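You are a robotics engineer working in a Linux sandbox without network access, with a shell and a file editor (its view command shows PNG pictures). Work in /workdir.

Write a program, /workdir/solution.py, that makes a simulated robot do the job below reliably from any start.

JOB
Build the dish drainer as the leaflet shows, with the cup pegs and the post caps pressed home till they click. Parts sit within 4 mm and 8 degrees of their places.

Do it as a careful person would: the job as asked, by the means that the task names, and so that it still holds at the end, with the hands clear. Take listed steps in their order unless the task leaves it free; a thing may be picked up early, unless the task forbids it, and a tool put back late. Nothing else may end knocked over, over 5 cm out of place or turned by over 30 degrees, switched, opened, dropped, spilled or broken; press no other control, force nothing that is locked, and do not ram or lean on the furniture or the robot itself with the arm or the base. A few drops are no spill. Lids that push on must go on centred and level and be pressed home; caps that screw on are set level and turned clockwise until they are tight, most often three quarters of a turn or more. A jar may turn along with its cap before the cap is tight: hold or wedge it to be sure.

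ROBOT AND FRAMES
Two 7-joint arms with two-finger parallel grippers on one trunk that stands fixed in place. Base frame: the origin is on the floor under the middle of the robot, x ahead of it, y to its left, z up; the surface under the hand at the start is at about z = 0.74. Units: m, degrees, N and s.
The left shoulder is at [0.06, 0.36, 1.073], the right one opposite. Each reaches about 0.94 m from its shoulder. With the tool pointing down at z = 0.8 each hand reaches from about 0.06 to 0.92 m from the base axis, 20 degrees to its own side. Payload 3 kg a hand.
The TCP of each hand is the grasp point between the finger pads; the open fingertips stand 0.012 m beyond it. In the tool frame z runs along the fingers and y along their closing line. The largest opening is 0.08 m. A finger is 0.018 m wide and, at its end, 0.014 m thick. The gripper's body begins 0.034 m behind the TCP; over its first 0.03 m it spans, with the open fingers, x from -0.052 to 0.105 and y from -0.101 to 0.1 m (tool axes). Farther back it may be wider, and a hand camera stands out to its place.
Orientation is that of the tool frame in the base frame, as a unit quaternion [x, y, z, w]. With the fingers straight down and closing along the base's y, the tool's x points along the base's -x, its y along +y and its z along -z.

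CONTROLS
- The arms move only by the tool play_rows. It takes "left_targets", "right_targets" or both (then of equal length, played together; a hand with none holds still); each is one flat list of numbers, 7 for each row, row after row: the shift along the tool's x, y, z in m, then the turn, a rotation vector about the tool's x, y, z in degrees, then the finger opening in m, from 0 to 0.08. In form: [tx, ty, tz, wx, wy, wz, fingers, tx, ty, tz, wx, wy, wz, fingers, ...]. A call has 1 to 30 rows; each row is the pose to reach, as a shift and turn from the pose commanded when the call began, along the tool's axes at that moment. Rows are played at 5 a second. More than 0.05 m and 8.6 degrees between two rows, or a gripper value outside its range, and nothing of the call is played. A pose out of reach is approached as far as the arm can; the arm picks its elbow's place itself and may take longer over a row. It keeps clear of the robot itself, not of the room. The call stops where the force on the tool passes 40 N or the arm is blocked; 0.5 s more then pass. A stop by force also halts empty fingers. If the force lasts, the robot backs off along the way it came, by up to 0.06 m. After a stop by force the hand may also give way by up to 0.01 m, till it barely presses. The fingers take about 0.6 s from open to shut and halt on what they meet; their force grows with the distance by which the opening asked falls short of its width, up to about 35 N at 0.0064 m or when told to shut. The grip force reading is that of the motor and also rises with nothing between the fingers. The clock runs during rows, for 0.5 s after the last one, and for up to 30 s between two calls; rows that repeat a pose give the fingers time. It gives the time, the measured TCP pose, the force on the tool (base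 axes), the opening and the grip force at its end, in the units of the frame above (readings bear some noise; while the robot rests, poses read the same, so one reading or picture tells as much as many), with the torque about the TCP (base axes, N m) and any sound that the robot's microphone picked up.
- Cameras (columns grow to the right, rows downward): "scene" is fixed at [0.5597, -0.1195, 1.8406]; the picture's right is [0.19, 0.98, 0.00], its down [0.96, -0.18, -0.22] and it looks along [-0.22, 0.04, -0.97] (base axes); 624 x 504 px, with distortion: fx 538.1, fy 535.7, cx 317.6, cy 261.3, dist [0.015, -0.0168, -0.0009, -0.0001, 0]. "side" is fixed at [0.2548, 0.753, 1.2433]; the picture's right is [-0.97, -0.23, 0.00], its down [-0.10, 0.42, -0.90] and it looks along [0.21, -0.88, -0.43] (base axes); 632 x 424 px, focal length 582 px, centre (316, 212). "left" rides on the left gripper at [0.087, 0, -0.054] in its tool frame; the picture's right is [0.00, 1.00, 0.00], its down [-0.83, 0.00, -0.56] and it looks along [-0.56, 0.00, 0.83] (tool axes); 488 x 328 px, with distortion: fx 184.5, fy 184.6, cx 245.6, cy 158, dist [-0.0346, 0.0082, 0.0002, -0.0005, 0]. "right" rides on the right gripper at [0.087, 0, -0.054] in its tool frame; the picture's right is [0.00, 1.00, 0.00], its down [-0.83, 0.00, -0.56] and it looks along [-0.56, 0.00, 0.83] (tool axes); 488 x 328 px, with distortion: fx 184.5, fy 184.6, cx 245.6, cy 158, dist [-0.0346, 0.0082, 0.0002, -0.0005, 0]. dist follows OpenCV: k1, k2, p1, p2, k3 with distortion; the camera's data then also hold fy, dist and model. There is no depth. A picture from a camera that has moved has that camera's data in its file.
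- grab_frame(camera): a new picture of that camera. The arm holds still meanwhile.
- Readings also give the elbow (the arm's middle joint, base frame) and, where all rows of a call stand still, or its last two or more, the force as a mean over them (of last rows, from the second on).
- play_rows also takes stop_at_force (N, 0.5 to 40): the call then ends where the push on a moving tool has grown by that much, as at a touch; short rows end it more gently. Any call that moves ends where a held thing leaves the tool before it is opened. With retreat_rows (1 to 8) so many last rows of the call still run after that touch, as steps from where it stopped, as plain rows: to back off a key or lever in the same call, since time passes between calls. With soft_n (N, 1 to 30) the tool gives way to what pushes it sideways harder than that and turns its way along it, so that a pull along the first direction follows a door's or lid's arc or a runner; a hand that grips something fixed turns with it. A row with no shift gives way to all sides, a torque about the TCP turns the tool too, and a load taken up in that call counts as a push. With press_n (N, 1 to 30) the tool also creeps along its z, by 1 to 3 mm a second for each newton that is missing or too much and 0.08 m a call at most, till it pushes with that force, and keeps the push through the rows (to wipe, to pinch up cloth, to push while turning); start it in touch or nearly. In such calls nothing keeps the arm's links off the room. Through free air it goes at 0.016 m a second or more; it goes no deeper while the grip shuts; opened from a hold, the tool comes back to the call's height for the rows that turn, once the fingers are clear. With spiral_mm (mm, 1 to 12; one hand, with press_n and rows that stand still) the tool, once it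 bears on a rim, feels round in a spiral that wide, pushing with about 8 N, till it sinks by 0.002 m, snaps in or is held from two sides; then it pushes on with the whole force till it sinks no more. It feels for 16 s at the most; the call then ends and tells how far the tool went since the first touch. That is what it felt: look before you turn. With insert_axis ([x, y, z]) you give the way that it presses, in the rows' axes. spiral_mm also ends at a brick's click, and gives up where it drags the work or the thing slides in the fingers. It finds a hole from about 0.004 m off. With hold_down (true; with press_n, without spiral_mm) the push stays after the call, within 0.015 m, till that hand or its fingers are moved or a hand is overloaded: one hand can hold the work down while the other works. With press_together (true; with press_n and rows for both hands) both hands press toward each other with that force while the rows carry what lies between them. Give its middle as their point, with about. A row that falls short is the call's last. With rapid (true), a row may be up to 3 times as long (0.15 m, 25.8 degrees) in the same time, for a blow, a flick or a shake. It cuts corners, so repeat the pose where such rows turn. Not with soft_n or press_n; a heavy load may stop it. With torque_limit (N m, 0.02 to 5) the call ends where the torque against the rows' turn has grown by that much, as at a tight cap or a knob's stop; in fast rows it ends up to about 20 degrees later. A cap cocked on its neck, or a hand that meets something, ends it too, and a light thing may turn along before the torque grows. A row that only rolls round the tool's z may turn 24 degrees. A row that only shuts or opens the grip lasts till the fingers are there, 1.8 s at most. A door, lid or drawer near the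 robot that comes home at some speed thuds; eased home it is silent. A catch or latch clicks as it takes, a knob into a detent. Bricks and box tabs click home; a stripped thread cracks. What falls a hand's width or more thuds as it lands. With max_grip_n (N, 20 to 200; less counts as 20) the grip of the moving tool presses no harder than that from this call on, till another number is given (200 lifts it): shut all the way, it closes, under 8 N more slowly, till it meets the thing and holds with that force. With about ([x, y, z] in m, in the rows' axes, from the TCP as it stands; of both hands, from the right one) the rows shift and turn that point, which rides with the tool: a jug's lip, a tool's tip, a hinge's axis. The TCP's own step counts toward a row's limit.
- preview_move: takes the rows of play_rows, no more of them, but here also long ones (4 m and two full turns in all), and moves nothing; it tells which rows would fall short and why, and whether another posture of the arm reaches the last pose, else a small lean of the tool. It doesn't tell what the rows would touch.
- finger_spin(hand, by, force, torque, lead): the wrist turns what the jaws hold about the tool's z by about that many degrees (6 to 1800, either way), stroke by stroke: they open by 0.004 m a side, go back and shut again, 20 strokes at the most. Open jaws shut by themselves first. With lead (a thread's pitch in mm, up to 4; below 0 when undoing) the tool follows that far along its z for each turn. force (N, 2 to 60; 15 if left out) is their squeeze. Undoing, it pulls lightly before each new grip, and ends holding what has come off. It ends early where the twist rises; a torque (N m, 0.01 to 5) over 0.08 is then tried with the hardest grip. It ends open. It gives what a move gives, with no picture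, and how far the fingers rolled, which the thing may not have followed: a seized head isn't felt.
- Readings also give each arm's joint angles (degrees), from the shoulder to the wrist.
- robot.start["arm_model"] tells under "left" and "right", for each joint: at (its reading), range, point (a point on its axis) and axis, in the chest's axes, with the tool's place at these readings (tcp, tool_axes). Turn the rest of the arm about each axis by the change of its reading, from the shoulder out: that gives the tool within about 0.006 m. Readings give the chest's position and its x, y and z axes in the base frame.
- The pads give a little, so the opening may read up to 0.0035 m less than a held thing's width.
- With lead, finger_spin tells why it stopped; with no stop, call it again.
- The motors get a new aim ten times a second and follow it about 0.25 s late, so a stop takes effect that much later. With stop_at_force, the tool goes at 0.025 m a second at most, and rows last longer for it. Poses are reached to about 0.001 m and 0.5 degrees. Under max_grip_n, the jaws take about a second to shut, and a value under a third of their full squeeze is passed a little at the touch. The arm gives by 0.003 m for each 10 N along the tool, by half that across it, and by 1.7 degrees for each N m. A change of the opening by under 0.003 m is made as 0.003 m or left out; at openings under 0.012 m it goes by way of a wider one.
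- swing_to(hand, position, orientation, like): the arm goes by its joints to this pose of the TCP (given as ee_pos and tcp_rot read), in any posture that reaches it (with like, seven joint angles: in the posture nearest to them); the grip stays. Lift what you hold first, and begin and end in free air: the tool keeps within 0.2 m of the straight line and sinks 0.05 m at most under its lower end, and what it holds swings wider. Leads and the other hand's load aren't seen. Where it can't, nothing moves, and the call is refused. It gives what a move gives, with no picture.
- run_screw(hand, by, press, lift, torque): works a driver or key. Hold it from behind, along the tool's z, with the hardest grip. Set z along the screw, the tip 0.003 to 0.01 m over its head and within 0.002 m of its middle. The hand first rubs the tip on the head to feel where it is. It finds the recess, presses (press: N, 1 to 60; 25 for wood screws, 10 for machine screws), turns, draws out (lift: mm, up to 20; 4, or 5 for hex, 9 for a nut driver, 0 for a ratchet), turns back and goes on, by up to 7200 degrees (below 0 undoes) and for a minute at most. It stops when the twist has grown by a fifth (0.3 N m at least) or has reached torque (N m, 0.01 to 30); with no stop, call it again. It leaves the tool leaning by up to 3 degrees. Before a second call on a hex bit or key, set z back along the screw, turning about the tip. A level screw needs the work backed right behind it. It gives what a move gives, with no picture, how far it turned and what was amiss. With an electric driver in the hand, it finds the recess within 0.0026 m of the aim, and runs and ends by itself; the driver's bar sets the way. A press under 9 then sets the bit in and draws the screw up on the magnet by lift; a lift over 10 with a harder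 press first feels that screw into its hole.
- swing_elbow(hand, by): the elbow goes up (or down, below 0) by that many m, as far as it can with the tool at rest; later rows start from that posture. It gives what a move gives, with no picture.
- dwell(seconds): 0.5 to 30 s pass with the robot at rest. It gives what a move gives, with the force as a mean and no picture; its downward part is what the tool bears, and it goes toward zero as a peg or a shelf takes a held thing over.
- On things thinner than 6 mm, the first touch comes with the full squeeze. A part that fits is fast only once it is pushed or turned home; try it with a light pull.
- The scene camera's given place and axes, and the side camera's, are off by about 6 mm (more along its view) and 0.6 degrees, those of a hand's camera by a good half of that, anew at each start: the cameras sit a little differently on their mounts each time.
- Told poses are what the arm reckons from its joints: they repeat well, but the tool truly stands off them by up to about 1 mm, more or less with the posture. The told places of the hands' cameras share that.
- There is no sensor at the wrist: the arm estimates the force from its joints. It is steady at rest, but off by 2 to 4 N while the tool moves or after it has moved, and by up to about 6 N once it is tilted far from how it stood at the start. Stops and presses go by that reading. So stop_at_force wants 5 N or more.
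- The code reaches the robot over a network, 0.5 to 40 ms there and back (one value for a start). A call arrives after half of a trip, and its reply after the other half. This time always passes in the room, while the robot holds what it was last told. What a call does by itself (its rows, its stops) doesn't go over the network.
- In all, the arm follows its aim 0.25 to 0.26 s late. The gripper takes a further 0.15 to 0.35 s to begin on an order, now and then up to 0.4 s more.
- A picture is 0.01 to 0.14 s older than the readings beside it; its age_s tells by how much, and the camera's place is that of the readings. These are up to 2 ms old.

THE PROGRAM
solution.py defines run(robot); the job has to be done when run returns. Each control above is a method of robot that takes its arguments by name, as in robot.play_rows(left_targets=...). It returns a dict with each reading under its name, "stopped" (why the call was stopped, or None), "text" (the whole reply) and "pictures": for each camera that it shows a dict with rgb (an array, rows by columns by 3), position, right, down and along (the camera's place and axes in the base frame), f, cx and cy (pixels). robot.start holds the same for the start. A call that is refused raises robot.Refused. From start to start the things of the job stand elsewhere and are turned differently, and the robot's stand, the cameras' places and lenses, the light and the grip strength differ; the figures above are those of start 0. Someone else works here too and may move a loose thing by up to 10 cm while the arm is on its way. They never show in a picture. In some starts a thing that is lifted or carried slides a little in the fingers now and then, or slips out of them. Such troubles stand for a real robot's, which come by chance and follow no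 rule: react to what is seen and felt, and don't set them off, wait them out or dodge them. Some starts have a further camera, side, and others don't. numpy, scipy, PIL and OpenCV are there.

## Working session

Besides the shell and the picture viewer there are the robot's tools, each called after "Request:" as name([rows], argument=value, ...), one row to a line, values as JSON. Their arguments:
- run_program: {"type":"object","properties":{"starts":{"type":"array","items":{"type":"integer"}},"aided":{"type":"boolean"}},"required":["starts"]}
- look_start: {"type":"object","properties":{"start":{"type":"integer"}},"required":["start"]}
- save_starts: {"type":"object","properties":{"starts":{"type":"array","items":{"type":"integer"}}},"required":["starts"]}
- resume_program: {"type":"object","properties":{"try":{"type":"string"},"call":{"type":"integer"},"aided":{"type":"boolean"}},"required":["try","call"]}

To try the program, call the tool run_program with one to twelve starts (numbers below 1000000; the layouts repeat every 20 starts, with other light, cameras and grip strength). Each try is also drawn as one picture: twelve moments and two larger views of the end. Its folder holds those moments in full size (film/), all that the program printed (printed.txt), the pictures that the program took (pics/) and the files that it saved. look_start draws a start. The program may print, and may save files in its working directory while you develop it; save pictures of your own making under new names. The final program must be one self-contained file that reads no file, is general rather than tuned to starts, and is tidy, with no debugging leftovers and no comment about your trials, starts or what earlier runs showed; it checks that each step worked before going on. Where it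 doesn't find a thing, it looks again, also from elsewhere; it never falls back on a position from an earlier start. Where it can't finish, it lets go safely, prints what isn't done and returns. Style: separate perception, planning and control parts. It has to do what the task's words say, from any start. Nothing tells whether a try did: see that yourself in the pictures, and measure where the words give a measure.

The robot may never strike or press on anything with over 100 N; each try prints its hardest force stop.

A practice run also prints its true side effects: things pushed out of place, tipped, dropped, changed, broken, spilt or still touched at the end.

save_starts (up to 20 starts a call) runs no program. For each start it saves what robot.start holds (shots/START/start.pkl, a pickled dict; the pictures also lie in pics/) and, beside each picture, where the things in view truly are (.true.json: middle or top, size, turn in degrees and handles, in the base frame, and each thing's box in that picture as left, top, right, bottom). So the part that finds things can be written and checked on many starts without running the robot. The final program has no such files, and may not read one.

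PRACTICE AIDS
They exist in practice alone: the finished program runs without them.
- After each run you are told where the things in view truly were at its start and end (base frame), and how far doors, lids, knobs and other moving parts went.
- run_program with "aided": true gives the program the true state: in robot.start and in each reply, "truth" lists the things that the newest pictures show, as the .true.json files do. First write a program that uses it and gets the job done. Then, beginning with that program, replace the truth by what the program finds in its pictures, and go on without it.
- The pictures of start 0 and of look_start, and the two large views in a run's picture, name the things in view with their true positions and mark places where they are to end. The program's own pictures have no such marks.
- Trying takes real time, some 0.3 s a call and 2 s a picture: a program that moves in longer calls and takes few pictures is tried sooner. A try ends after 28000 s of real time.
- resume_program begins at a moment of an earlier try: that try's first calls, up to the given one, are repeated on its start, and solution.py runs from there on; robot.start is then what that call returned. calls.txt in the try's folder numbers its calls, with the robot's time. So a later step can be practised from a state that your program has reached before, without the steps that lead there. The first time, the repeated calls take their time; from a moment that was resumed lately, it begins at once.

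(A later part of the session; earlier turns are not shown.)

```bash
cd /workdir/dev; cat p3_world.py
```

```text
def best_views(views, place, count=2):
    """The views that show a place most sharply."""
    point = place[None, :3, 3]
    views = [view for view in views if view.sees(point, view.cover(()))[0]]
    return sorted(views, key=lambda view: -view.merit(point[0]))[:count]


def sits_at(shape, place, slot):
    """Whether a part at this pose is down in its seat."""
    x, y, z = carry(inverse(slot) @ place, [0, 0, 0.01]) - (0, 0, 0.01)
    turn = wrap(heading(place) - heading(slot), 180) if shape.symmetry else 0
    level = shape is not RAIL or abs(place[2, 1]) * 0.165 < 0.004
    return np.hypot(x, y) < 0.004 and abs(z) < 0.004 and abs(turn) < 4 and tilt(place) < 9 and level


def between(one, other):
    """The level gap between two things."""
    return cKDTree(one.tops[:, :2]).query(other.tops[:, :2])[0].min()


class Thing:
    """A shape at a pose, with the model and support by which it was found, and its seat in the drainer."""

    def __init__(self, shape, place, model=None, support=1.0, seat=None):
        self.shape, self.pose, self.model, self.support, self.seat = shape, place, model or shape, support, seat
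        self.trapped = self.hopeless = False

    @property
    def fallen(self):
        return tilt(self.pose) > 10

    @property
    def middle(self):
        return carry(self.pose, [0, 0, self.shape.height / 2])

    @property
    def points(self):
        return carry(self.pose, self.shape.points)

    @property
    def solids(self):
        return [carry(self.pose, solid) for solid in self.shape.solids]

    @property
    def tops(self):
        return highest(self.points) if self.fallen else carry(self.pose, self.shape.tops)

    def rest_on_table(self):
        """Set it on the table's top, if it has been measured to stand about there or to lie below it."""
        if self.shape not in IN_RACK and not self.fallen and self.pose[2, 3] < TABLE + 0.006:
            self.pose = at_height(upright(self.pose), TABLE)
        self.pose = shifted(self.pose, z=max(TABLE - self.points[:, 2].min(), 0))

    def overlaps(self, others):
        """Whether it shares ground with any of the others."""
        if any(other.shape is self.shape and apart(self.pose, other.pose) < 0.02 for other in others):
            return True
        ground = cKDTree(np.concatenate([other.tops[:, :2] for other in others]))
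        return (ground.query(self.tops[::3, :2])[0] < 0.005).mean() > 0.3


class World:
    """What is known of the table: the base, the racks, the leaflet, the loose parts, the built ones (with
    their poses on the base), the highest that other things (the clutter) may stand, and the bench: the
    bare stretch of the table that belongs to this job."""

    def __init__(self, base):
        self.base, self.racks, self.loose, self.hands = base, [], [], []
        self.built, self.holes, self.first_views = {}, {}, []
        self.table = self.bench = np.ones(table_grid(CELL, 0).shape[:2], bool)
        self.clutter = self.leaflet = np.zeros((0, 3))

    def slot(self, shape, index):
        """Where a part is to go; rails and caps follow the pins of the posts as these were measured."""
        place = ON_BASE[shape][index]
        posts = {RAIL: (2 * index, 2 * index + 1), CAP: (index,)}.get(shape, ())
        if posts and all((POST, post) in self.built for post in posts):
            pins = np.array([carry(self.built[POST, post], [0, 0, POST.height]) for post in posts])
            x, y, _ = pins[-1] - pins[0]
            place = pose(*pins.mean(0)[:2], place[2, 3], -np.degrees(np.arctan2(x, y)))
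        return self.base @ place

    def open_slots(self, shape):
        return [index for index in range(len(ON_BASE[shape])) if (shape, index) not in self.built]

    def free_holes(self, shape):
        return [hole for hole in self.holes.get(shape, ())
                if all(part.fallen or apart(hole, part.pose) > 0.01 for part in self.loose)]

    def fitted(self, shape, index, place):
        self.built[shape, index] = inverse(self.base) @ (place if shape is POST else self.slot(shape, index))

    def take_in(self, part):
        """Enter a part that was found: as built, if it sits in a place that needs no click."""
        for index in self.open_slots(part.shape) if HANDLING[part.shape].margin else ():
            if sits_at(part.shape, part.pose, self.slot(part.shape, index)):
                self.fitted(part.shape, index, part.pose)
                return
        self.loose.append(part)

    def parts(self, shape):
        return [part for part in self.loose if part.shape is shape and not part.hopeless]

    def strays(self, shape):
        """The parts to be retrieved before another one of this shape is fitted."""
        return [part for part in self.loose if not part.hopeless and (
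            part.trapped or (part.fallen and (part.shape is shape or self.on_base(pose(*part.middle)))))]

    def movable(self, part):
        """The other loose parts that can be taken out of this part's way."""
        return [other for other in self.loose if other is not part and not (other.fallen or other.hopeless)]

    def things(self, *left_out):
        fitted = [Thing(shape, self.base @ place) for (shape, _), place in self.built.items()]
        loose = [thing for thing in self.hands + self.loose if thing not in left_out]
        return [Thing(BASE, self.base)] + self.racks + fitted + loose

    def solids(self, *left_out):
        return [solid for thing in self.things(*left_out) for solid in thing.solids]

    def tops(self, *left_out):
        return np.concatenate([self.leaflet] + [thing.tops for thing in self.things(*left_out)])

    def changed(self, gone=(), come=()):
        """The world as it would be with some loose parts gone and others come."""
        scene = copy.copy(self)
        scene.loose = [part for part in self.loose if part not in gone] + list(come)
        return scene

    def loosened(self):
        """The world with those built parts counted as loose that can simply be lifted out again."""
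        held = {(RAIL, index // 2) for shape, index in self.built if shape is CAP}
        held |= {(POST, 2 * index + end) for shape, index in self.built if shape is RAIL for end in (0, 1)}
        free = [(shape, index) for shape, index in self.built if HANDLING[shape].margin and (shape, index) not in held]
        scene = self.changed(come=[Thing(seat[0], self.base @ self.built[seat], seat=seat) for seat in free])
        scene.built = {seat: place for seat, place in self.built.items() if seat not in free}
        return scene

    def at_step(self, shape):
        """The world as it will be when the parts of this shape are due."""
        done = ORDER[:ORDER.index(shape)]
        later = self.changed([part for part in self.loose if part.shape in done])
        later.built = {(kind, index): place for kind in done for index, place in enumerate(ON_BASE[kind])}
        later.built.update(self.built)
        return later

    def on_table(self, points):
        return self.table[cells(points)]

    def on_base(self, place, margin=0.0):
        return (np.abs(difference(self.base, place)[:2]) < BASE.box[0, 1, :2] + margin).all()

    def is_printed(self, point):
        """Whether a point lies under the leaflet, whose pictures show the parts too."""
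        return cKDTree(self.leaflet[:, :2]).query(point[:2])[0] < 0.006

    def standing(self, views, guess, radius):
        """A thing that stands on the table within the radius of a guess, as these views show it."""
        shape, near = guess.shape, best_views(views, pose(*guess.middle))
        variants = nudges((-1.5, 0, 1.5)) if shape.symmetry else nudges()
        found = fit(near, shape, guess.pose, None, self.solids(guess), radius, variants)
        return Thing(shape, found.pose, support=found.support * (found.count > 30))

    def candidates(self, views, shape):
        """Unknown things on the table that look like this shape, the most alike first."""
        known = self.things()
        guesses = [Thing(shape, place) for place in spot_standing(views, shape, 20 if shape.symmetry else 60)]
        things = [self.standing(views, guess, 0.006) for guess in guesses
                  if self.on_table(guess.middle[None])[0] and not self.is_printed(guess.middle)
                  and not guess.overlaps(known)]
        return sorted(things, key=lambda thing: -thing.support)

    def find_racks(self, views):
        """Find each rack together with the parts that stand in it."""
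        plates = [plate.pose @ pose(yaw=turn) for plate in self.candidates(views, RACK)[:6] for turn in (0, 180)]
        for kinds in ((HOOP,), (PEG, POST)):
            rack = stocked_rack(*kinds)
            fits = [fit(best_views(views, plate, 3), rack, plate, radius=0.005) for plate in plates]
            best = max(fits, key=lambda found: found.support, default=None)
            note('rack', best, [round(float(f.support), 2) for f in fits])  # DEBUG
            if best and best.support > 0.63 and not self.parts(kinds[0]):
                self.racks.append(Thing(RACK, best.pose))
                parts = [Thing(kind, best.pose @ place) for kind in kinds for place in IN_RACK[kind]]
                self.holes.update({kind: [part.pose for part in parts] for kind in kinds})
                self.loose += parts

    def find_leaflet(self, views):
        """Find the leaflet; if it does not show clearly, it counts as clutter."""
        guesses = [guess for guess in spot_standing(views, LEAFLET, 30)
                   if difference(self.base, guess)[0] > 0.1 and self.on_table(carry(guess, [(0.1, 0, 0)]))[0]]
        fits = [fit(best_views(views, guess, 5), LEAFLET, guess, radius=0.02) for guess in guesses[:3]]
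        best = max(fits, key=lambda found: found.support, default=None)
        note('leaflet', best, [round(float(f.support), 2) for f in fits])  # DEBUG
        if best and best.support > 0.4:
            self.leaflet = Thing(LEAFLET, best.pose).tops

    def admit(self, part, support):
        """Enter a standing part, if one like it is missed and it shows with this support."""
        if part.shape in self.missing() and part.support > support and not part.overlaps(self.things()):
            note(part.shape.name, part.pose, round(part.support, 2))  # DEBUG
            self.loose.append(part)

    def screens(self, *left_out):
        """The solids of the parts, which may hide a fallen one."""
        return [solid for thing in self.things(*left_out) if thing.shape not in (BASE, RACK) for solid in thing.solids]

    def refresh(self, views, centre):
        """Follow the parts on the table near a place, which a falling part may have shifted."""
        for part in self.loose:
            if part.shape.mark and not part.fallen and np.linalg.norm((part.middle - centre)[:2]) < 0.25:
                variants = nudges((-4, -2, 0, 2, 4)) if part.shape is RAIL else nudges()
                near = best_views(views, part.pose, 3)
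                found = fit(near, part.shape, part.pose, None, self.solids(part), 0.015, variants)
                if found.support > 0.65 and found.count > 40:
                    part.pose = found.pose

    def fits_in_holes(self, views, shape):
        """Fits for a part that has dropped into a rack's holes or into a place on the base."""
        holes = self.free_holes(shape) + [self.slot(shape, index) for index in self.open_slots(shape)]
        model = shape.sunk(0.019) if shape in IN_RACK else shape
        for hole in holes:
            near = best_views(views, shifted(hole, z=shape.height), 4)
            if len(near) > 1:
                found = fit(near, model, hole, SEATED * (1, 1, 6, 1, 1, 1), self.solids(), 0.002, leanings(shape))
                if found.support > 0.72 or not self.on_base(hole) or self.is_new(model, found):
                    yield found, model

    def fits_by_signs(self, views, shape, centre, radius):
        """Fits for a part that lies anyhow within the radius of the centre."""
        others = np.r_[self.clutter, self.leaflet]
        clutter, masks = cKDTree(others[others[:, 2] > TABLE + 0.035, :2]), self.screens()
        screens = self.screens(*self.parts(RAIL)) if shape is not RAIL else masks
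        for sign, (heights, most) in itertools.product(SIGNS[shape], ((LYING_HEIGHTS, 9), (PERCHED_HEIGHTS, 6))):
            reach = radius + sign.mark.points.max() + 0.01
            area = np.repeat(centre[:2], 2) + np.array([-1, 1, -1, 1]) * reach
            marks = [mark for mark in spot(views, sign.mark, heights, 80, area, masks)
                     if self.on_table(mark[None, :3, 3])[0] and clutter.query(mark[:2, 3])[0] > CELL]
            for mark in marks[:most]:
                near = best_views(views, mark, 4)
                if len(near) > 1:
                    found = follow_sign(near, sign, mark, screens)
                    sure = found.support > 0.75 and not self.on_base(mark)
                    if found.count > 130 and (sure or (found.support > 0.5 and self.is_new(sign.model, found))):
                        yield found, sign.model

    def is_new(self, model, found):
        """Whether the edges of a fit were not there when the table was first surveyed."""
        before = fit(best_views(self.first_views, found.pose, 4), model, found.pose, SEATED)
        return before.support < 0.5 * found.support

    def bears(self, part, doubt):
        """Whether the table or one of the job's things bears the part, and it is no picture on the leaflet."""
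        foot = part.points[:, 2].min()
        under = any(between(part, thing) < 0.01 for thing in self.things())
        return foot > TABLE - doubt and (foot < TABLE + doubt + 0.006 or under) and not self.is_printed(part.middle)

    def find_stray(self, views, shape, centre, radius, doubt):
        """Parts of this shape that may be near a place, in whatever pose, the likeliest first.

        The doubt is the error in height that these views may leave.
        """
        taken, strays = [thing.middle for thing in self.things() if thing.shape is shape], []
        fits = [*self.fits_in_holes(views, shape), *self.fits_by_signs(views, shape, centre, radius)]
        for found, model in sorted(fits, key=lambda entry: -entry[0].support * min(entry[0].count, 100)):
            part = Thing(shape, found.pose, model, found.support)
            anew = all(np.linalg.norm(part.middle - other) > 0.015 for other in taken)
            sound = found.support > 0.55 and found.count > 40 and self.bears(part, doubt)
            if found.support > 0.5: note('   stray', shape.name, part.middle, round(tilt(part.pose)), round(found.support, 2), found.count, anew, sound)  # DEBUG
            if anew and sound and np.linalg.norm((part.middle - centre)[:2]) < 1.5 * radius:
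                part.rest_on_table()
                strays.append(part)
                taken.append(part.middle)
        return strays

    def missing(self):
        return [shape for shape in ORDER if len(self.parts(shape)) < len(self.open_slots(shape))]

    def survey(self, views):
        """Map the table, and find what is still missed, if it shows beyond doubt."""
        self.first_views = views
        self.table, heights = map_table(views, self.base)
        self.find_leaflet(views)
        if len(self.racks) < 2:
            self.find_racks(views)
        for shape in self.missing():
            for part in self.candidates(views, shape) if shape.mark else ():
                self.admit(part, 0.77)
        grid = table_grid(CELL, TABLE + heights)
        tops = self.tops()[:, :2]
        known = cKDTree(self.tops(*self.parts(CAP))[:, :2]).query(grid[..., :2])[0] < 0.03
        self.clutter = grid[~known & (heights > 0.035)]
        bare = (heights == 0) | (cKDTree(tops).query(grid[..., :2])[0] < 0.03)
        self.bench = self.table & bare & (grid[..., 1] < tops[:, 1].max() + 0.05)
```

```bash
cd /workdir/dev; sed -n 1,330p p4_plan.py
```

```text
# ---------------------------------------------------------------------------
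# Planning
# ---------------------------------------------------------------------------

SIDES = {"left": 1, "right": -1}
OTHER = {"left": "right", "right": "left"}
LEANS = (0, 10, -10, 20, -20, 30, -30)
SKEWS = (0, 15, -15, 30, -30, 45, -45)
SHORTS = (0, 0.003, 0.006, 0.008, 0.0095)
EASY, HARD = 3.0, 5.0
PARKED_JOINTS = [-45, 0, 0, 135, 0, 45, -45]
LANE = ((0, 0.24), (-0.15, 0.22), (-0.15, 0.1), (-0.15, -0.03), (-0.15, -0.22), (0, -0.25))

# A way for the hand to stand on a part: its turn about the part's axis, and the fingers' opening.
Stand = namedtuple("Stand", "cost turn opening")
Plan = namedtuple("Plan", "cost side part grip take put")
Grasp = namedtuple("Grasp", "cost side part grip skew width handed opening blockers", defaults=(0, ()))
Stroke = namedtuple("Stroke", "cost side start shift on_top")
NO_STAND = Stand(np.inf, 0, 0)


def shoulder(side):
    return np.array([0.06, 0.36 * SIDES[side], 1.073])


def bearing(side, tool):
    x, y, _ = tool[:3, 3] - shoulder(side)
    return np.degrees(np.arctan2(y, x))


def aimed(x, y, z, yaw=0.0, pitch=0.0, roll=0.0):
    """The tool's pose: pointing down with this yaw, and then leaning by the pitch and roll."""
    return pose(x, y, z, yaw) @ twist([0, 0, 0, roll, pitch, 0]) @ DOWN


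def tool_angles(side, tool):
    """The tool's yaw, counted within the wrist's range, and its pitch and roll."""
    _, _, z, w = Rotation.from_matrix((tool @ DOWN)[:3, :3]).as_quat()
    yaw = 2 * np.degrees(np.arctan2(z, w))
    roll, pitch = difference(pose(yaw=yaw), tool @ DOWN)[3:5]
    middle = bearing(side, tool) - 45 * SIDES[side]
    return np.array([middle + wrap(yaw - middle), pitch, roll])


def wrist(side, tool):
    """The middle of the wrist, which lies behind the hand and toward the shoulder."""
    behind = carry(tool, [0, 0, -0.21])
    toward = shoulder(side) - behind
    return behind + 0.088 * unit(toward - tool[:3, 2] * (toward @ tool[:3, 2]))


def stretch(side, tool):
    return np.linalg.norm(wrist(side, tool) - shoulder(side))


def strain(side, tool):
    """How awkward a pose is for the arm; infinite if it is out of reach."""
    yaw, towards = tool_angles(side, tool)[0], bearing(side, tool)
    near, far = sorted((stretch(side, tool), stretch(side, shifted(tool, z=0.12))))
    hand = carry(tool, [(0, 0, 0), (0, 0, -0.2)])[:, :2] - shoulder(OTHER[side])[:2]
    crosses = np.linalg.norm(hand, axis=1).min() < 0.3 or (hand[:, 1] * SIDES[side]).min() < -0.1
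    if abs(yaw - towards + 45 * SIDES[side]) > 150 or near < 0.205 or far > 0.71 or crosses:
        return np.inf
    return abs(yaw - towards / 3) / 90 + max(0.24 - near, far - 0.66, 0) * 50


def within_reach(side, tool, reserve=0.03):
    """The pose, drawn toward the shoulder or away from it as far as the arm needs."""
    out = pose(yaw=bearing(side, tool))[:3, 0] * 0.01
    while stretch(side, tool) > 0.715 - reserve:
        tool = shifted(tool, *-out)
    while stretch(side, tool) < 0.205 + reserve:
        tool = shifted(tool, *out)
    return tool


def parking(side):
    return aimed(0.38, 0.68 * SIDES[side], 1.08)


def viewpoint(side, x, y, height, yaw=0, pitch=0):
    """The tool's pose that puts its camera at this height over a place on the table."""
    tool = pose(x, y, TABLE + height, yaw, pitch) @ DOWN @ pose(*-CAMERA[:3, 3])
    return within_reach(side, tool)


def grip_on(shape, lean):
    """The tool's pose on a part; a leaning hand grips higher, to keep its fingertips off the ground."""
    handling = HANDLING[shape]
    height = handling.height + 0.009 * abs(np.sin(np.radians(lean)))
    return pose(z=height, yaw=handling.yaw, pitch=lean) @ DOWN


def gripping(place, grip):
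    """The tool's pose for this grip on a part that may lean a little: the hand does not lean with it."""
    tool = upright(place) @ grip
    tool[:3, 3] = carry(place, grip[:3, 3])
    return tool


def settled(held, grip):
    """A part's pose in the tool frame once the pads have centred it and squared it up."""
    off = difference(np.eye(4), inverse(held @ grip))
    return inverse(grip @ pose(off[0], 0, off[2], pitch=off[4]))


def gap(boxes, tool, tops):
    """The least room between these boxes of the hand and the points, on its way straight down."""
    down = -tool[2, :3]
    level = unit(np.cross(np.eye(3), down))
    normals = np.r_[level, -level, np.diag(np.sign(down))]
    normals = normals[np.linalg.norm(normals, axis=1) > 0.5]
    ends = normals @ boxes.mean(1).T + np.abs(normals) @ (boxes[:, 1] - boxes[:, 0]).T / 2
    distances = normals @ tool[:3, :3].T @ (tops - tool[:3, 3]).T
    return (distances[:, None] - ends[..., None]).max(0).min(initial=1.0)


def underside(boxes, tool):
    """The height of the lowest corner of these boxes of the hand."""
    return (carry(tool, boxes.mean(1))[:, 2] - (boxes[:, 1] - boxes[:, 0]) / 2 @ np.abs(tool[2, :3])).min()


def hand_room(side, tool, tops):
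    lowest = underside(HAND, tool)
    if lowest < TABLE:
        return lowest - TABLE
    tops = tops[tops[:, 2] > lowest - 0.015]
    to_wrist = wrist(side, tool) - tops
    to_wrist[:, 2] = np.maximum(to_wrist[:, 2], 0)
    return min(lowest - TABLE, gap(HAND, tool, tops), np.linalg.norm(to_wrist, axis=1).min(initial=1.0) - 0.075)


def crowding(side, tool, width, tops, clutter):
    """The cost of coming straight down to a pose, and the best opening for it.

    The clutter's heights are only upper bounds, so the hand may cut into them, at a price.
    """
    room = hand_room(side, tool, tops)
    if room < 0.003:
        return np.inf, 0
    room = min(room, hand_room(side, tool, clutter) - CELL / 2)
    if room < -0.02:
        return np.inf, 0
    tops = np.r_[tops, clutter]
    tops = tops[np.linalg.norm(tops[:, :2] - tool[:2, 3], axis=1) < width / 2 + 0.05]
    choices = []
    for slack, cost in ((0.007, 0), (0.005, 0.3), (0.0035, 0.7), (0.0025, 1.4)):
        free = gap(finger_boxes(width + 2 * slack), tool, tops)
        choices.append((cost + max(0.005 - free, 0) * 500 if free > 0.001 else np.inf, width + 2 * slack))
    cost, opening = min(choices)
    return cost + max(0.015 - room, 0) * 200, opening


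def around(points, place, radius=0.26):
    return points[np.linalg.norm(points[:, :2] - place[:2, 3], axis=1) < radius]


def is_barred(side, tool, barred):
    return any(side == arm and (np.abs(tool - other) < (0.15, 0.15, 0.15, 0.01)).all() for arm, other in barred)


def best_stand(side, shape, place, grip, tops, clutter, barred=()):
    tops, clutter = around(tops, place), around(clutter, place)
    step = shape.symmetry or (5 if shape is CAP else 15)
    tools = {turn: place @ pose(yaw=turn) @ grip for turn in range(0, 360, step)}
    best = NO_STAND
    for cost, turn in sorted((strain(side, tool), turn) for turn, tool in tools.items()):
        if cost >= best.cost:
            break
        if not is_barred(side, tools[turn], barred):
            more, opening = crowding(side, tools[turn], HANDLING[shape].width, tops, clutter)
            best = min(best, Stand(cost + more, turn, opening))
    return best


def plan_move(world, parts, target, barred=(), sides=tuple(SIDES)):
    """The best part, arm and grasp for bringing one of these parts to the target; None if none does."""
    shape, best = parts[0].shape, None
    beside = {part: world.tops(part) for part in parts}
    nearest = min(apart(part.pose, target) for part in parts)
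    detours = {part: 5 * (apart(part.pose, target) - nearest) for part in parts}
    there = world.tops(*world.hands, *(parts if len(parts) == 1 else ()))
    clutter = world.clutter if target[2, 3] < TABLE + 0.005 else world.clutter[:0]
    for lean in LEANS:
        grip, cost = grip_on(shape, lean), abs(lean) / 10
        for side in sides:
            if best and best.cost <= cost:
                return best
            put = best_stand(side, shape, target, grip, there, clutter, barred)
            for part in parts if put.cost < np.inf else ():
                take = best_stand(side, shape, upright(part.pose), grip, beside[part], world.clutter, barred)
                total = cost + put.cost + take.cost + detours[part]
                if total < (best.cost if best else np.inf):
                    best = Plan(total, side, part, grip, take, put)
    return best


def cost_to_take(world, part, place, leans=LEANS):
    """How hard it would be to pick the part up, if it stood at this place."""
    tops, best = world.tops(part), np.inf
    for lean in leans:
        for side in SIDES if best > abs(lean) / 10 else ():
            stand = best_stand(side, part.shape, place, grip_on(part.shape, lean), tops, world.clutter)
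            best = min(best, stand.cost + abs(lean) / 10)
    return best


def free_places(world, part, starts, radius, margin):
    """Poses on the bare table where the part has room, shifted as little as may be from the starts."""
    edge = table_grid(CELL, 0)[~world.bench]
    ground = cKDTree(np.r_[world.tops(part), world.clutter, edge][:, :2])
    outline = part.shape.points[:: 1 + len(part.shape.points) // 80]
    steps = (0.005, 0.02) if part.shape is RAIL else (0.02, 0.02)
    for x, y in sorted(lattice(*(spaced(-radius, radius, step) for step in steps)), key=np.linalg.norm):
        for start in starts:
            points = carry(start, outline) + (x, y, 0)
            if world.on_table(points).all() and ground.query(points[:, :2])[0].min() > margin:
                yield shifted(start, x, y)


def plan_setting_aside(world, part, suits, radius):
    """The nearest free place that suits, on the table or in the part's rack, and the move there."""
    here = at_height(upright(part.pose), TABLE)
    turns = (0, wrap(heading(world.base) - heading(here), 180)) if part.shape is RAIL else (0,)
    places = free_places(world, part, [here @ pose(yaw=turn) for turn in turns], radius, 0.012)
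    if part.shape in IN_RACK:
        places = sorted(world.free_holes(part.shape), key=lambda hole: apart(hole, here))
    if not part.fallen and cost_to_take(world, part, upright(part.pose)) < np.inf:
        for place in itertools.islice(filter(suits, places), 30):
            plan = plan_move(world, [part], place)
            if plan:
                return plan, place
    return None


def plan_clearing(world):
    """The next move for a loose part that the growing drainer would put out of the hands' reach."""
    for part in world.parts(RAIL) + world.parts(CAP):
        later = world.at_step(part.shape).changed(world.parts(RAIL))
        cost = cost_to_take(later, part, upright(part.pose))
        if cost > HARD and cost > cost_to_take(world, part, upright(part.pose)) + 1:
            move = plan_making_room(world, part)
            if move:
                return move
    return None


def plan_making_room(world, part):
    """Set the part aside, or else first a part that takes up the room for it."""
    def handy(scene, item, place):
        return cost_to_take(scene.at_step(item.shape), item, place, (0,)) < EASY

    def aside(scene, radius):
        return plan_setting_aside(scene, part, lambda place: handy(scene, part, place), radius)

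    def out_of_the_way(other, wish):
        wished = Thing(part.shape, wish)

        def suits(place):
            moved = Thing(other.shape, place)
            return (apart(place, other.pose) > 0.004 and between(moved, wished) > 0.015
                    and handy(world.changed(come=[wished]), other, place)
                    and handy(world.changed([other], [moved]), part, wish))

        return plan_setting_aside(world, other, suits, 0.2)

    move = aside(world, 0.1)
    for other in world.parts(RAIL) + world.parts(CAP):
        if move is None and other is not part and between(part, other) < 0.08:
            freed_move = aside(world.changed([other]), 0.1)
            move = freed_move and out_of_the_way(other, freed_move[1])
    return move or aside(world, 0.3)


def plan_relay(world, part, target):
    """A move to a place from which one arm can bring the part to the target."""
    def suits(place):
        moved = Thing(part.shape, place)
        scene = world.changed([part], [moved])
        return cost_to_take(scene, moved, place, (0,)) < EASY and plan_move(scene, [moved], target) is not None

    return plan_setting_aside(world, part, suits, 0.3)


def ways_to_grip(part):
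    """The handles of a part that lies anyhow, each with a pose of the tool on it from above."""
    steps = range(0, 360, 15)
    turns = Rotation.from_euler("XY", lattice(steps, steps), degrees=True).as_matrix()
    for handle in HANDLES[part.shape]:
        frame = part.pose @ handle.frame
        if not handle.flat:
            frame = frame @ pose(roll=-np.degrees(np.arctan2(frame[2, 1], frame[2, 2])))
        axes = frame[:3, :3] @ (turns[np.abs(turns[:, 1, 1]) > 0.99] if handle.flat else turns)
        for attitude in axes[(axes[:, 2, 2] < -0.65) & (np.abs(axes[:, 2, 1]) < 0.55)]:
            tool = frame.copy()
            tool[:3, :3] = attitude
            yield handle, tool


def offer(side, grip):
    """The giving hand's pose that shows a part upright, in mid air, to the other hand."""
    x, y, _ = grip[:3, 2]
    tool = pose(yaw=-80 * SIDES[side] - np.degrees(np.arctan2(y, x))) @ grip
    tool[:3, 3] = 0.36, -0.05 * SIDES[side], 0.95
    return tool


def leaves_room(shape, handle, grip):
    """Whether the other hand can take the part from above out of this grip."""
    camera_away = carry(inverse(grip), [0, 0, HANDLING[shape].height])[0] < 0
    return handle.spare and camera_away and abs(grip[2, 2]) < 0.3


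def way_to_lay(shape, held):
    """The cost and the tool's pose for letting go of a part low over the table, upright if it can stand."""
    ways, fingers = [], finger_boxes(0.03)
    rolls = (45, -45) if shape is RAIL else ()
    for pitch, roll in [(pitch, 0) for pitch in range(-20, 61, 10)] + [(0, roll) for roll in rolls]:
        tool = aimed(0, 0, 0, 0, pitch, roll)
        part = Thing(shape, tool @ held)
        foot = part.points[:, 2].min()
        lowest = min(foot, underside(fingers, tool) - 0.001, underside(HAND, tool) - 0.006)
        slant = abs(wrap(tilt(part.pose), 180 if shape is RAIL else 360))
        if shape in (CAP, RAIL) or (shape is POT and slant < 10):
            cost = max(slant - 25, slant / 10) / 10
        else:
            cost = (part.middle[2] - lowest) * 40
        ways.append((cost + (foot - lowest) * 40 + abs(pitch) / 100, at_height(tool, TABLE - lowest)))
```

```bash
cd /workdir/dev; sed -n 331,600p p4_plan.py; cat p5_control.py
```

```text
    return min(ways, key=lambda way: way[0])


def plan_laying_down(world, side, load, width, barred):
    """The tool's pose from which to let go of a load, at a free place that both hands reach."""
    part = way_to_lay(load.shape, load.pose)[1] @ load.pose
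    x, y, _ = part[:3, 1 if load.shape is RAIL else 2]
    facing = wrap(heading(world.base), 180) - np.degrees(np.arctan2(y, x))
    turns = (90, -90) if load.shape is RAIL else (0, 45, -45, 90, -90, 180)
    starts, tops = [pose(0.33, 0, 0, facing + turn) @ part for turn in turns], world.tops()
    lying = grasps(Thing(load.shape, part), SIDES) if tilt(part) > 60 else []
    retakes = [grasp for grasp in lying if grasp.handed and not grasp.skew][:6]

    def easy_to_retake(place):
        near, laid = around(tops, place), Thing(load.shape, shifted(place, z=0.002))
        return any(strain(grasp.side, place @ grasp.grip) < EASY
                   and grasp_cost(grasp._replace(part=laid), near, world.clutter)[0] < EASY for grasp in retakes)

    for margin, choosy in ((0.05, retakes), (0.03, retakes), (0.03, False), (0.012, False)):
        for place in itertools.islice(free_places(world, load, starts, 0.28, margin), 300):
            tool = place @ inverse(load.pose)
            cost = strain(side, tool) + crowding(side, tool, width, around(tops, tool), world.clutter)[0]
            if cost < HARD and not is_barred(side, tool, barred) and (not choosy or easy_to_retake(place)):
                return tool
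    return None


def skewing(tool, skew):
    """A turn about the plumb line through the TCP."""
    return pose(*tool[:3, 3], skew) @ pose(*-tool[:3, 3])


def grasp_cost(grasp, tops, clutter):
    """The cost of a grasp among these points, and the opening for it.

    Pads that stand askew to the part turn it as they close, and it needs room for that.
    """
    part, skew, slant = grasp.part, grasp.skew, np.radians(abs(grasp.skew))
    tool = part.pose @ grasp.grip
    cost, opening = crowding(grasp.side, tool, grasp.width / np.cos(slant) + 0.021 * np.tan(slant), tops, clutter)
    fingers = finger_boxes(opening)
    if cost == np.inf or opening > 0.08 or underside(fingers, tool) < TABLE + 0.0008:
        return np.inf, 0
    ready, boxes = tool @ pose(z=-0.03), np.r_[HAND, fingers]
    rooms = [gap(boxes, ready, np.r_[tops, part.tops]), gap(boxes, DOWN, carry(DOWN @ inverse(tool), part.points))]
    for turn in (skew / 2, skew) if skew else ():
        rooms.append(gap(part.shape.box, shifted(skewing(tool, turn) @ part.pose, z=0.007), tops) + 0.003)
    return (cost, opening) if min(rooms) > 0.001 else (np.inf, 0)


def hindrance(grasp, tops):
    """What these points add to the cost of a grasp."""
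    return grasp_cost(grasp, tops, tops[:0])[0] - grasp_cost(grasp, tops[:0], tops[:0])[0]


def tip_grasps(cap):
    """Grasps on a cap, however it lies, by the pads' foremost corners: the hand keeps as far back as it can."""
    choices = []
    for side, yaw, lean in itertools.product(SIDES, range(0, 360, 5), (-25, -20, 45)):
        tool = aimed(*cap.middle + (0, 0, 0.002), yaw, lean) @ pose(x=-0.005 * np.sign(lean))
        choices.append(Grasp(25, side, cap, inverse(cap.pose) @ tool, 0, HANDLING[CAP].width, False))
    return choices


def grasps(part, takers):
    """All grasps on a part that lies anyhow, whatever lies round it, the easiest first."""
    shape, choices = part.shape, []
    for handle, square in ways_to_grip(part):
        if underside(HAND, square @ pose(z=-SHORTS[-1])) < TABLE + 0.003:
            continue
        grip = inverse(part.pose) @ square
        cost = tilt(square @ DOWN) / 30 + abs(square[2, 1]) * 4 + np.linalg.norm(square[:3, 3] - part.middle) * 10
        laying = 5 + way_to_lay(shape, inverse(grip))[0]
        for side in SIDES:
            handed = (OTHER[side] in takers and leaves_room(shape, handle, grip)
                      and strain(side, offer(side, grip)) < np.inf)
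            choices += [Grasp(cost + laying * (not handed) + abs(skew) / 5, side, part,
                              inverse(part.pose) @ skewing(square, skew) @ square, skew, handle.width, handed)
                        for skew in (SKEWS[:3] if shape is RAIL else SKEWS)]
    return sorted(choices + (tip_grasps(part) if shape is CAP else []), key=lambda choice: choice.cost)


def takers_for(world, part, target, barred):
    """The arms that could bring a part down on the target."""
    tops = world.tops(part)
    return [side for side in SIDES if target is not None and any(
        best_stand(side, part.shape, target, grip_on(part.shape, lean), tops, tops[:0], barred).cost < np.inf
        for lean in LEANS)]


def plan_rescue(world, part, choices, barred, movable):
    """The best of these grasps on a part that lies anyhow.

    The grasp names those of the movable things that have to be taken out of its way first.
    """
    tops, clutter = around(world.tops(part, *movable), part.pose), around(world.clutter, part.pose)
    others = {other: near for other in movable if len(near := around(other.tops, part.pose))}
    best, least = None, np.inf
    for full in choices:
        if full.cost >= least:
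            break
        if hand_room(full.side, part.pose @ full.grip @ pose(z=-SHORTS[-1]), tops) < 0.003:
            continue
        for short in SHORTS:
            grasp = full._replace(part=part, grip=full.grip @ pose(z=-short))
            cost = full.cost + short * 150 + strain(grasp.side, part.pose @ grasp.grip)
            if cost >= least or is_barred(grasp.side, part.pose @ grasp.grip, barred):
                break
            if cost + grasp_cost(grasp, tops, clutter)[0] < least:
                blockers = [other for other, near in others.items() if hindrance(grasp, near) > HARD]
                staying = np.concatenate([tops] + [near for other, near in others.items() if other not in blockers])
                more, opening = grasp_cost(grasp, staying, clutter)
                cost += more + 10 * len(blockers)
                if cost < least:
                    best, least = grasp._replace(cost=cost, opening=opening, blockers=blockers), cost
    return best


def plan_stowing(world, blocker, grasp):
    """A move that takes a blocker out of a grasp's way, to where it can be picked up again."""
    def suits(place):
        tops = Thing(blocker.shape, place).tops
        return (hindrance(grasp, tops) < EASY
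                and cost_to_take(world.changed([grasp.part]), blocker, place) < HARD)

    return plan_setting_aside(world, blocker, suits, 0.3)


def plan_unblocking(world, part, choices, barred):
    """The grasp on a stray part and, if something stands in its way, the move that has to come first."""
    movable = world.movable(part)
    while (grasp := plan_rescue(world, part, choices, barred, movable)) and grasp.blockers:
        for blocker in sorted(grasp.blockers, key=lambda other: -other.middle[2]):
            if move := plan_stowing(world, blocker, grasp):
                return grasp, move
        movable = [other for other in movable if other not in grasp.blockers]
    return grasp, None


def ways_to_stroke(part, way):
    """Starts for the shut fingertips to shift a part this way: from behind it, or else bearing on its top."""
    sign, tops = SIGNS[part.shape][0], part.tops
    hand, half = np.r_[HAND, SHUT], sign.mark.points[:, 0].max() - 0.01
    spots = carry(part.pose @ sign.spine, lattice(spaced(-half, half, 0.03), [0], [0]))
    for spot, turn, pitch in itertools.product(spots, range(0, 360, 45), (0, 20, -20, 40, -40)):
        spot[2] = tops[np.linalg.norm(tops[:, :2] - spot[:2], axis=1) < 0.015, 2].max()
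        tool = aimed(0, 0, 0, np.degrees(np.arctan2(way[1], way[0])) + turn, pitch)
        on_top = shifted(tool, *spot - carry(tool, [-0.009 * np.sign(pitch), 0, 0.012]))
        behind = shifted(on_top, z=part.points[:, 2].min() + 0.004 - spot[2])
        while (room := gap(hand, behind, tops)) < 0.003:
            behind = shifted(behind, *(room - 0.005) * way)
        cost = abs(pitch) / 20 + turn % 90 / 45
        for side in SIDES:
            yield Stroke(cost + np.linalg.norm(spot - part.middle) * 10, side, behind, 0.004 * way, False)
            if tool[:3, 2] @ way > -0.05:
                yield Stroke(cost + 3 + (spot - part.middle) @ way * 10, side, on_top, 0 * way, True)


def is_clear(stroke, tops):
    tools = [shifted(stroke.start, *share * stroke.shift) for share in spaced(0, 1, 0.2)]
    return all(hand_room(stroke.side, tool, tops) > 0.004 and gap(SHUT, tool, tops) > 0.001
               and strain(stroke.side, tool) < HARD for tool in tools)


def slides(world, part, way, tops, barred):
    """The part as it slides ever farther along a free way, each time with the best stroke for that."""
    least, strokes = min(gap(part.shape.box, shifted(part.pose, z=0.005), tops) - 0.002, 0), None
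    for distance in np.arange(0.015, 0.22, 0.015):
        shift = (distance + 0.008) * way
        if gap(part.shape.box, shifted(part.pose, *shift + (0, 0, 0.005)), tops) <= least:
            return
        if not world.on_table(part.points + shift + 0.02 * way).all():
            return
        strokes = strokes or sorted(ways_to_stroke(part, way), key=lambda each: each.cost + strain(each.side, each.start))
        while is_barred(*strokes[0][1:3], barred) or not is_clear(stroke := strokes[0]._replace(shift=strokes[0].shift + shift), tops):
            if not (strokes := strokes[1:]):
                return
        yield distance, Thing(part.shape, shifted(part.pose, *distance * way)), stroke


def plan_nudge(world, part, choices, barred, depth=2):
    """The first of the strokes that bring a part, along free ways, to where it can be gripped."""
    tops = around(np.r_[world.tops(part), world.clutter], part.pose, 0.45)
    spine = heading(part.pose @ SIGNS[part.shape][0].spine)
    ways = [list(slides(world, part, pose(yaw=spine + turn)[:3, 0], tops, barred)) for turn in range(0, 360, 45)]
    for _, moved, stroke in sorted(sum(ways, []), key=lambda stop: stop[0] + stop[2].cost / 100):
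        if plan_unblocking(world.changed([part], [moved]), moved, choices, ())[0]:
            return stroke
    for _, moved, stroke in (way[-1] for way in ways if way and depth > 1):
        if plan_nudge(world.changed([part], [moved]), moved, choices, (), depth - 1):
            return stroke
    return None


def track(corners):
    """Points 1 cm apart along a level way."""
    legs = zip(corners, corners[1:])
    return np.concatenate([a + np.outer(spaced(0, 1, CELL / (np.linalg.norm(b - a) + 1e-6)), b - a) for a, b in legs])


def path(side, corners, step=0.045, turn=8.0):
    """Poses on straight lines from corner to corner, turning the way that the wrist's range allows."""
    stations, tools = [np.r_[tool[:3, 3], tool_angles(side, tool)] for tool in corners], []
    for first, change in zip(stations, np.diff(stations, axis=0)):
        count = int(max(np.linalg.norm(change[:3]) / step, np.linalg.norm(change[3:]) / turn)) + 1
        tools += [aimed(*(first + change * k / count)) for k in range(1, count + 1)]
    return tools


def clear_heights(world, tools, load=None):
    """For each pose, the TCP's height at which the hand and its load clear what lies under and near them."""
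    tops, step = np.r_[world.tops(), world.clutter], 0.004
    ground = np.full(table_grid(step, 0).shape[:2], TABLE + 0.01, np.float32)
    np.maximum.at(ground, cells(tops, step), tops[:, 2])
    ground = cv2.dilate(ground, cv2.getStructuringElement(cv2.MORPH_ELLIPSE, (11, 11)))
    carried = np.r_[HAND_POINTS, load.points] if load else HAND_POINTS
    hanging = [carry(at_height(tool, 0), carried) for tool in tools]
    return np.array([(ground[cells(points, step)] - points[:, 2]).max() for points in hanging]) + 0.035


def over_all(world, tool, load=None):
    """The pose, raised if need be to clear what lies under it."""
    return at_height(tool, max(tool[2, 3], clear_heights(world, [tool], load)[0])) if world else tool


def plan_views(world, side, point, height, spread):
    """Poses that show a point from several sides; the hand keeps back from what would force it up."""
    tools = []
    for x, y in point[:2] + spread * np.array([(-0.3, 0), (-1.2, 0.8), (0.1, 1), (0.1, -1), (-1.2, -0.8)]):
        choices = {back: over_all(world, viewpoint(side, x - back, y, height, 0, 15 - 200 * back))
                   for back in (0, 0.05, 0.1)}
        tools.append(choices[min(choices, key=lambda back: (choices[back] @ CAMERA)[2, 3] + 0.7 * back)])
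    return tools


def plan_route(world, side, start, end):
    """The corners of a way for a load: round tall things, among which a fallen part is out of reach."""
    tops = np.r_[world.tops(), world.clutter]
    tall = cKDTree(tops[tops[:, 2] > TABLE + 0.06, :2])
    facing = pose(*world.base[:2, 3], 1.0, wrap(heading(world.base), 180))
    lane = [facing @ pose(x, y) @ DOWN for x, y in LANE]
    lane = [tool[:2, 3] for tool in lane if 0.22 < stretch(side, tool) < 0.66]
    detours = [lane[first:last][::way] for first in range(len(lane)) for last in range(first, len(lane) + 1)
               for way in (1, -1)]

    def cost(corners):
        points = track(corners)
        return (1 + 5 * np.clip(2 - tall.query(points)[0] / 0.04, 0, 1)).sum()

    return min(([start[:2, 3], *detour, end[:2, 3]] for detour in detours), key=cost)


def plan_way(world, side, start, end, load, direct):
    """Poses that lead up, across and down to the end; a load is carried as low as the things on its way allow."""
    corners = [start[:2, 3], end[:2, 3]]
    if load and load.shape not in (HOOP, RAIL) and not direct:
        corners = plan_route(world, side, start, end)
    angles = np.linspace(tool_angles(side, start), tool_angles(side, end), len(corners))
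    height = max(start[2, 3], end[2, 3])
    way = [aimed(*corner, height, *angle) for corner, angle in zip(corners, angles)]
    tools = [within_reach(side, tool, 0.012) for tool in way[:1] + path(side, way, 0.025)]
    heights = clear_heights(world, tools, load) if world else np.zeros(len(tools))
    if not load:
        return [within_reach(side, at_height(tool, max(height, *heights)), 0.012) for tool in way] + [end]
    heights[[0, -1]] = np.maximum(heights[[0, -1]], (start[2, 3], end[2, 3]))
    ramps = 0.025 * np.abs(np.arange(len(tools)) - np.arange(len(tools))[:, None])
    note('  route', np.array(corners).ravel(), np.round((heights - ramps).max(1)[::2], 2))  # DEBUG
    return [at_height(tool, z) for tool, z in zip(tools, (heights - ramps).max(1))] + [end]


# ---------------------------------------------------------------------------
# Control
# ---------------------------------------------------------------------------

class Trouble(Exception):
    """A step did not work."""


class Stuck(Exception):
    """The job cannot be finished."""


class Missed(Trouble):
    """A part has left the fingers, or is not where it was thought to be."""

    def __init__(self, shape, point):
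        super().__init__(f"a {shape.name} has gone astray")
        self.shape, self.point = shape, point


class Arm:
    """One arm. Its poses are those that its camera's data give, which are the most exact."""

    def __init__(self, robot, side):
        self.robot, self.side = robot, side
        self.mount, self.bias, self.clicks = np.eye(4), np.zeros(3), 0
        self.load = self.origin = None
        self.read(robot.start)
        self.aim, self.opening = self.tool, min(self.width, 0.08)

    def read(self, reply):
        self.tool = np.eye(4)
        self.tool[:3, :3] = Rotation.from_quat(reply[f"{self.side}_tcp_rot"]).as_matrix()
        self.tool[:3, 3] = reply[f"{self.side}_ee_pos"] + self.bias
        self.width = reply[f"{self.side}_gripper_width"]
        self.elbow = np.array(reply[f"{self.side}_elbow"])
        _, _, upper_roll, _, lower_roll, _, _ = reply[f"{self.side}_joint angles"]
        self.twisted = abs(upper_roll) > 70 or abs(lower_roll) > 110
        self.joints, self.text = reply[f"{self.side}_joint angles"], reply.get("text", "")  # DEBUG
        self.force = np.array(reply[f"{self.side}_contact_force"])  # DEBUG
        self.stopped = reply.get("stopped")
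        _LAST.update(time=reply.get("time"))  # DEBUG
        heard = [line for line in reply.get("text", "").splitlines() if line.startswith("heard")]
        self.clicks += any("snap" in line or "click" in line for line in heard)
        if heard or self.stopped: note('   !', self.side, heard, (self.stopped or '').split(';')[0].replace('the force on the tool changed by as much as was asked', 'F'), self.tool, self.force)  # DEBUG

    def check_load(self):
        if self.load and (self.width < 0.003 or "left the tool" in (self.stopped or "")):
            shape, self.load, self.origin = self.load.shape, None, None
            note('SLIP', shape.name, self.tool)  # DEBUG
            raise Missed(shape, self.tool[:3, 3])

    def links(self):
        """Solids that enclose the arm as it stands."""
        joints = [shoulder(self.side), self.elbow, wrist(self.side, self.tool), self.tool[:3, 3]]
        cube = lattice(*[(-0.07, 0.07)] * 3)
        return [np.r_[start + cube, end + cube] for start, end in zip(joints, joints[1:])]

    def look(self):
        reply = self.robot.grab_frame(camera=self.side)
        view = View(reply["pictures"][self.side], self.mount, self.width)
        self.bias = self.bias + view.tool[:3, 3] - self.tool[:3, 3]
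        self.aim = self.tool = view.tool
        keep(reply, self.side, self)  # DEBUG
        return view

    def rows(self, poses):
        rows = [np.r_[difference(self.aim, goal), self.opening] for goal in poses]
        return {f"{self.side}_targets": np.concatenate(rows).tolist()}

    def order(self, control, goal, **arguments):
        """Call one of the robot's controls, which is to end at the goal; False if the call was stopped."""
        try:
            self.read(control(**arguments))
        except self.robot.Refused as refusal:
            raise Trouble(f"a move was refused: {refusal}") from refusal
        self.aim = self.tool if self.stopped else goal
        self.check_load()
        return not self.stopped

    def play(self, poses, **options):
        debug_drop(self, poses, options)  # DEBUG
        return self.order(self.robot.play_rows, poses[-1], **self.rows(poses), **options)

    def swing_to_parking(self):
        goal = parking(self.side)
        note('SWING', self.side, self.tool, np.round(self.joints))  # DEBUG
        self.order(self.robot.swing_to, goal, hand=self.side, position=goal[:3, 3].tolist(),
                   orientation=Rotation.from_matrix(goal[:3, :3]).as_quat().tolist(), like=PARKED_JOINTS)

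    def raise_elbow(self):
        """Bring the elbow back up, if it has drifted round to one side."""
        reach = unit((wrist(self.side, self.tool) - shoulder(self.side)) * (1, 1, 0))
        note('   elbow', self.side, round(np.cross(reach, self.elbow - shoulder(self.side))[2], 3), np.round(self.joints))  # DEBUG
        if abs(np.cross(reach, self.elbow - shoulder(self.side))[2]) > 0.1:
            self.order(self.robot.swing_elbow, self.aim, hand=self.side, by=0.2)
            note('   raised', self.side, round(np.cross(reach, self.elbow - shoulder(self.side))[2], 3), np.round(self.joints), difference(self.aim, self.tool) * 1e3)  # DEBUG

    def move(self, *goals, step=0.045, **options):
        """Go through the goals in free air; False if the arm was stopped or fell short."""
        poses = path(self.side, [self.aim, *goals], step) + [goals[-1]]
        for first in range(0, len(poses), 30):
            if not self.play(poses[first:first + 30], **options):
                return False
            error = difference(self.aim, self.tool)
            if np.linalg.norm(error[:3]) > 0.006 or np.linalg.norm(error[3:]) > 2:
                note('   short', self.side, self.aim, error * [1e3, 1e3, 1e3, 1, 1, 1], np.round(self.joints), [l[-90:] for l in self.text.splitlines() if 'row' in l and 'short' in l or 'would' in l or 'reach' in l][:1])  # DEBUG
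                self.aim = self.tool
                return False
        return True

    def creep(self, goal):
        """Go slowly to the goal, among things; False if the hand touched one."""
        return self.move(goal, step=0.008, stop_at_force=8)

    def close_in(self, goal, tolerance):
        """Bring the open fingers round a part; False, and back out, if they touch more than this short of it."""
        start = self.aim
        if self.move(goal, step=0.0045, stop_at_force=7):
            return True
        note(' touch', (self.tool - goal)[:3, 3] * 1e3)  # DEBUG
        there = np.linalg.norm((self.tool - goal)[:3, 3]) < tolerance
        self.move(shifted(self.tool, *0.0007 * unit((start - goal)[:3, 3])) if there else start, step=0.005)
        return there

    def lift(self, height, step=0.045):
        self.move(shifted(self.aim, z=height), step=step)

    def push(self, z, force):
        """Go slowly down to this height, or until the tool bears with this force."""
        poses = path(self.side, [self.aim, at_height(self.aim, z)], 0.0025)
        for first in range(0, len(poses), 25):
            if not self.play(poses[first:first + 25], stop_at_force=force):
                break
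        note('   push', round(z, 4), self.tool, self.force)  # DEBUG
        if not self.stopped:
            self.play([at_height(self.aim, self.tool[2, 3])] * 2)

    def bear_down(self, poses, force, **options):
        """Go through the poses while pressing straight down with this force."""
        self.play(poses, press_n=force, insert_axis=(-self.aim[2, :3]).tolist(), **options)
        self.aim = self.tool

    def feel_round(self):
        """Search in a spiral for the hole that the held part has missed."""
        self.bear_down([self.aim] * 10, 10, spiral_mm=4)

    def grip(self, width):
        """Shut the fingers; False, with the fingers open again, if what they meet is not this wide."""
        opening, self.opening = self.opening, 0.0
        self.play([self.aim] * 3)
        note(' grip', self.width, self.force)  # DEBUG
        holds = abs(self.width + 0.001 - width) < 0.003
        if not holds:
            self.release(opening)
        return holds

    def release(self, opening):
        self.opening, self.load, self.origin = min(opening, 0.08), None, None
        self.play([self.aim] * 3)
```

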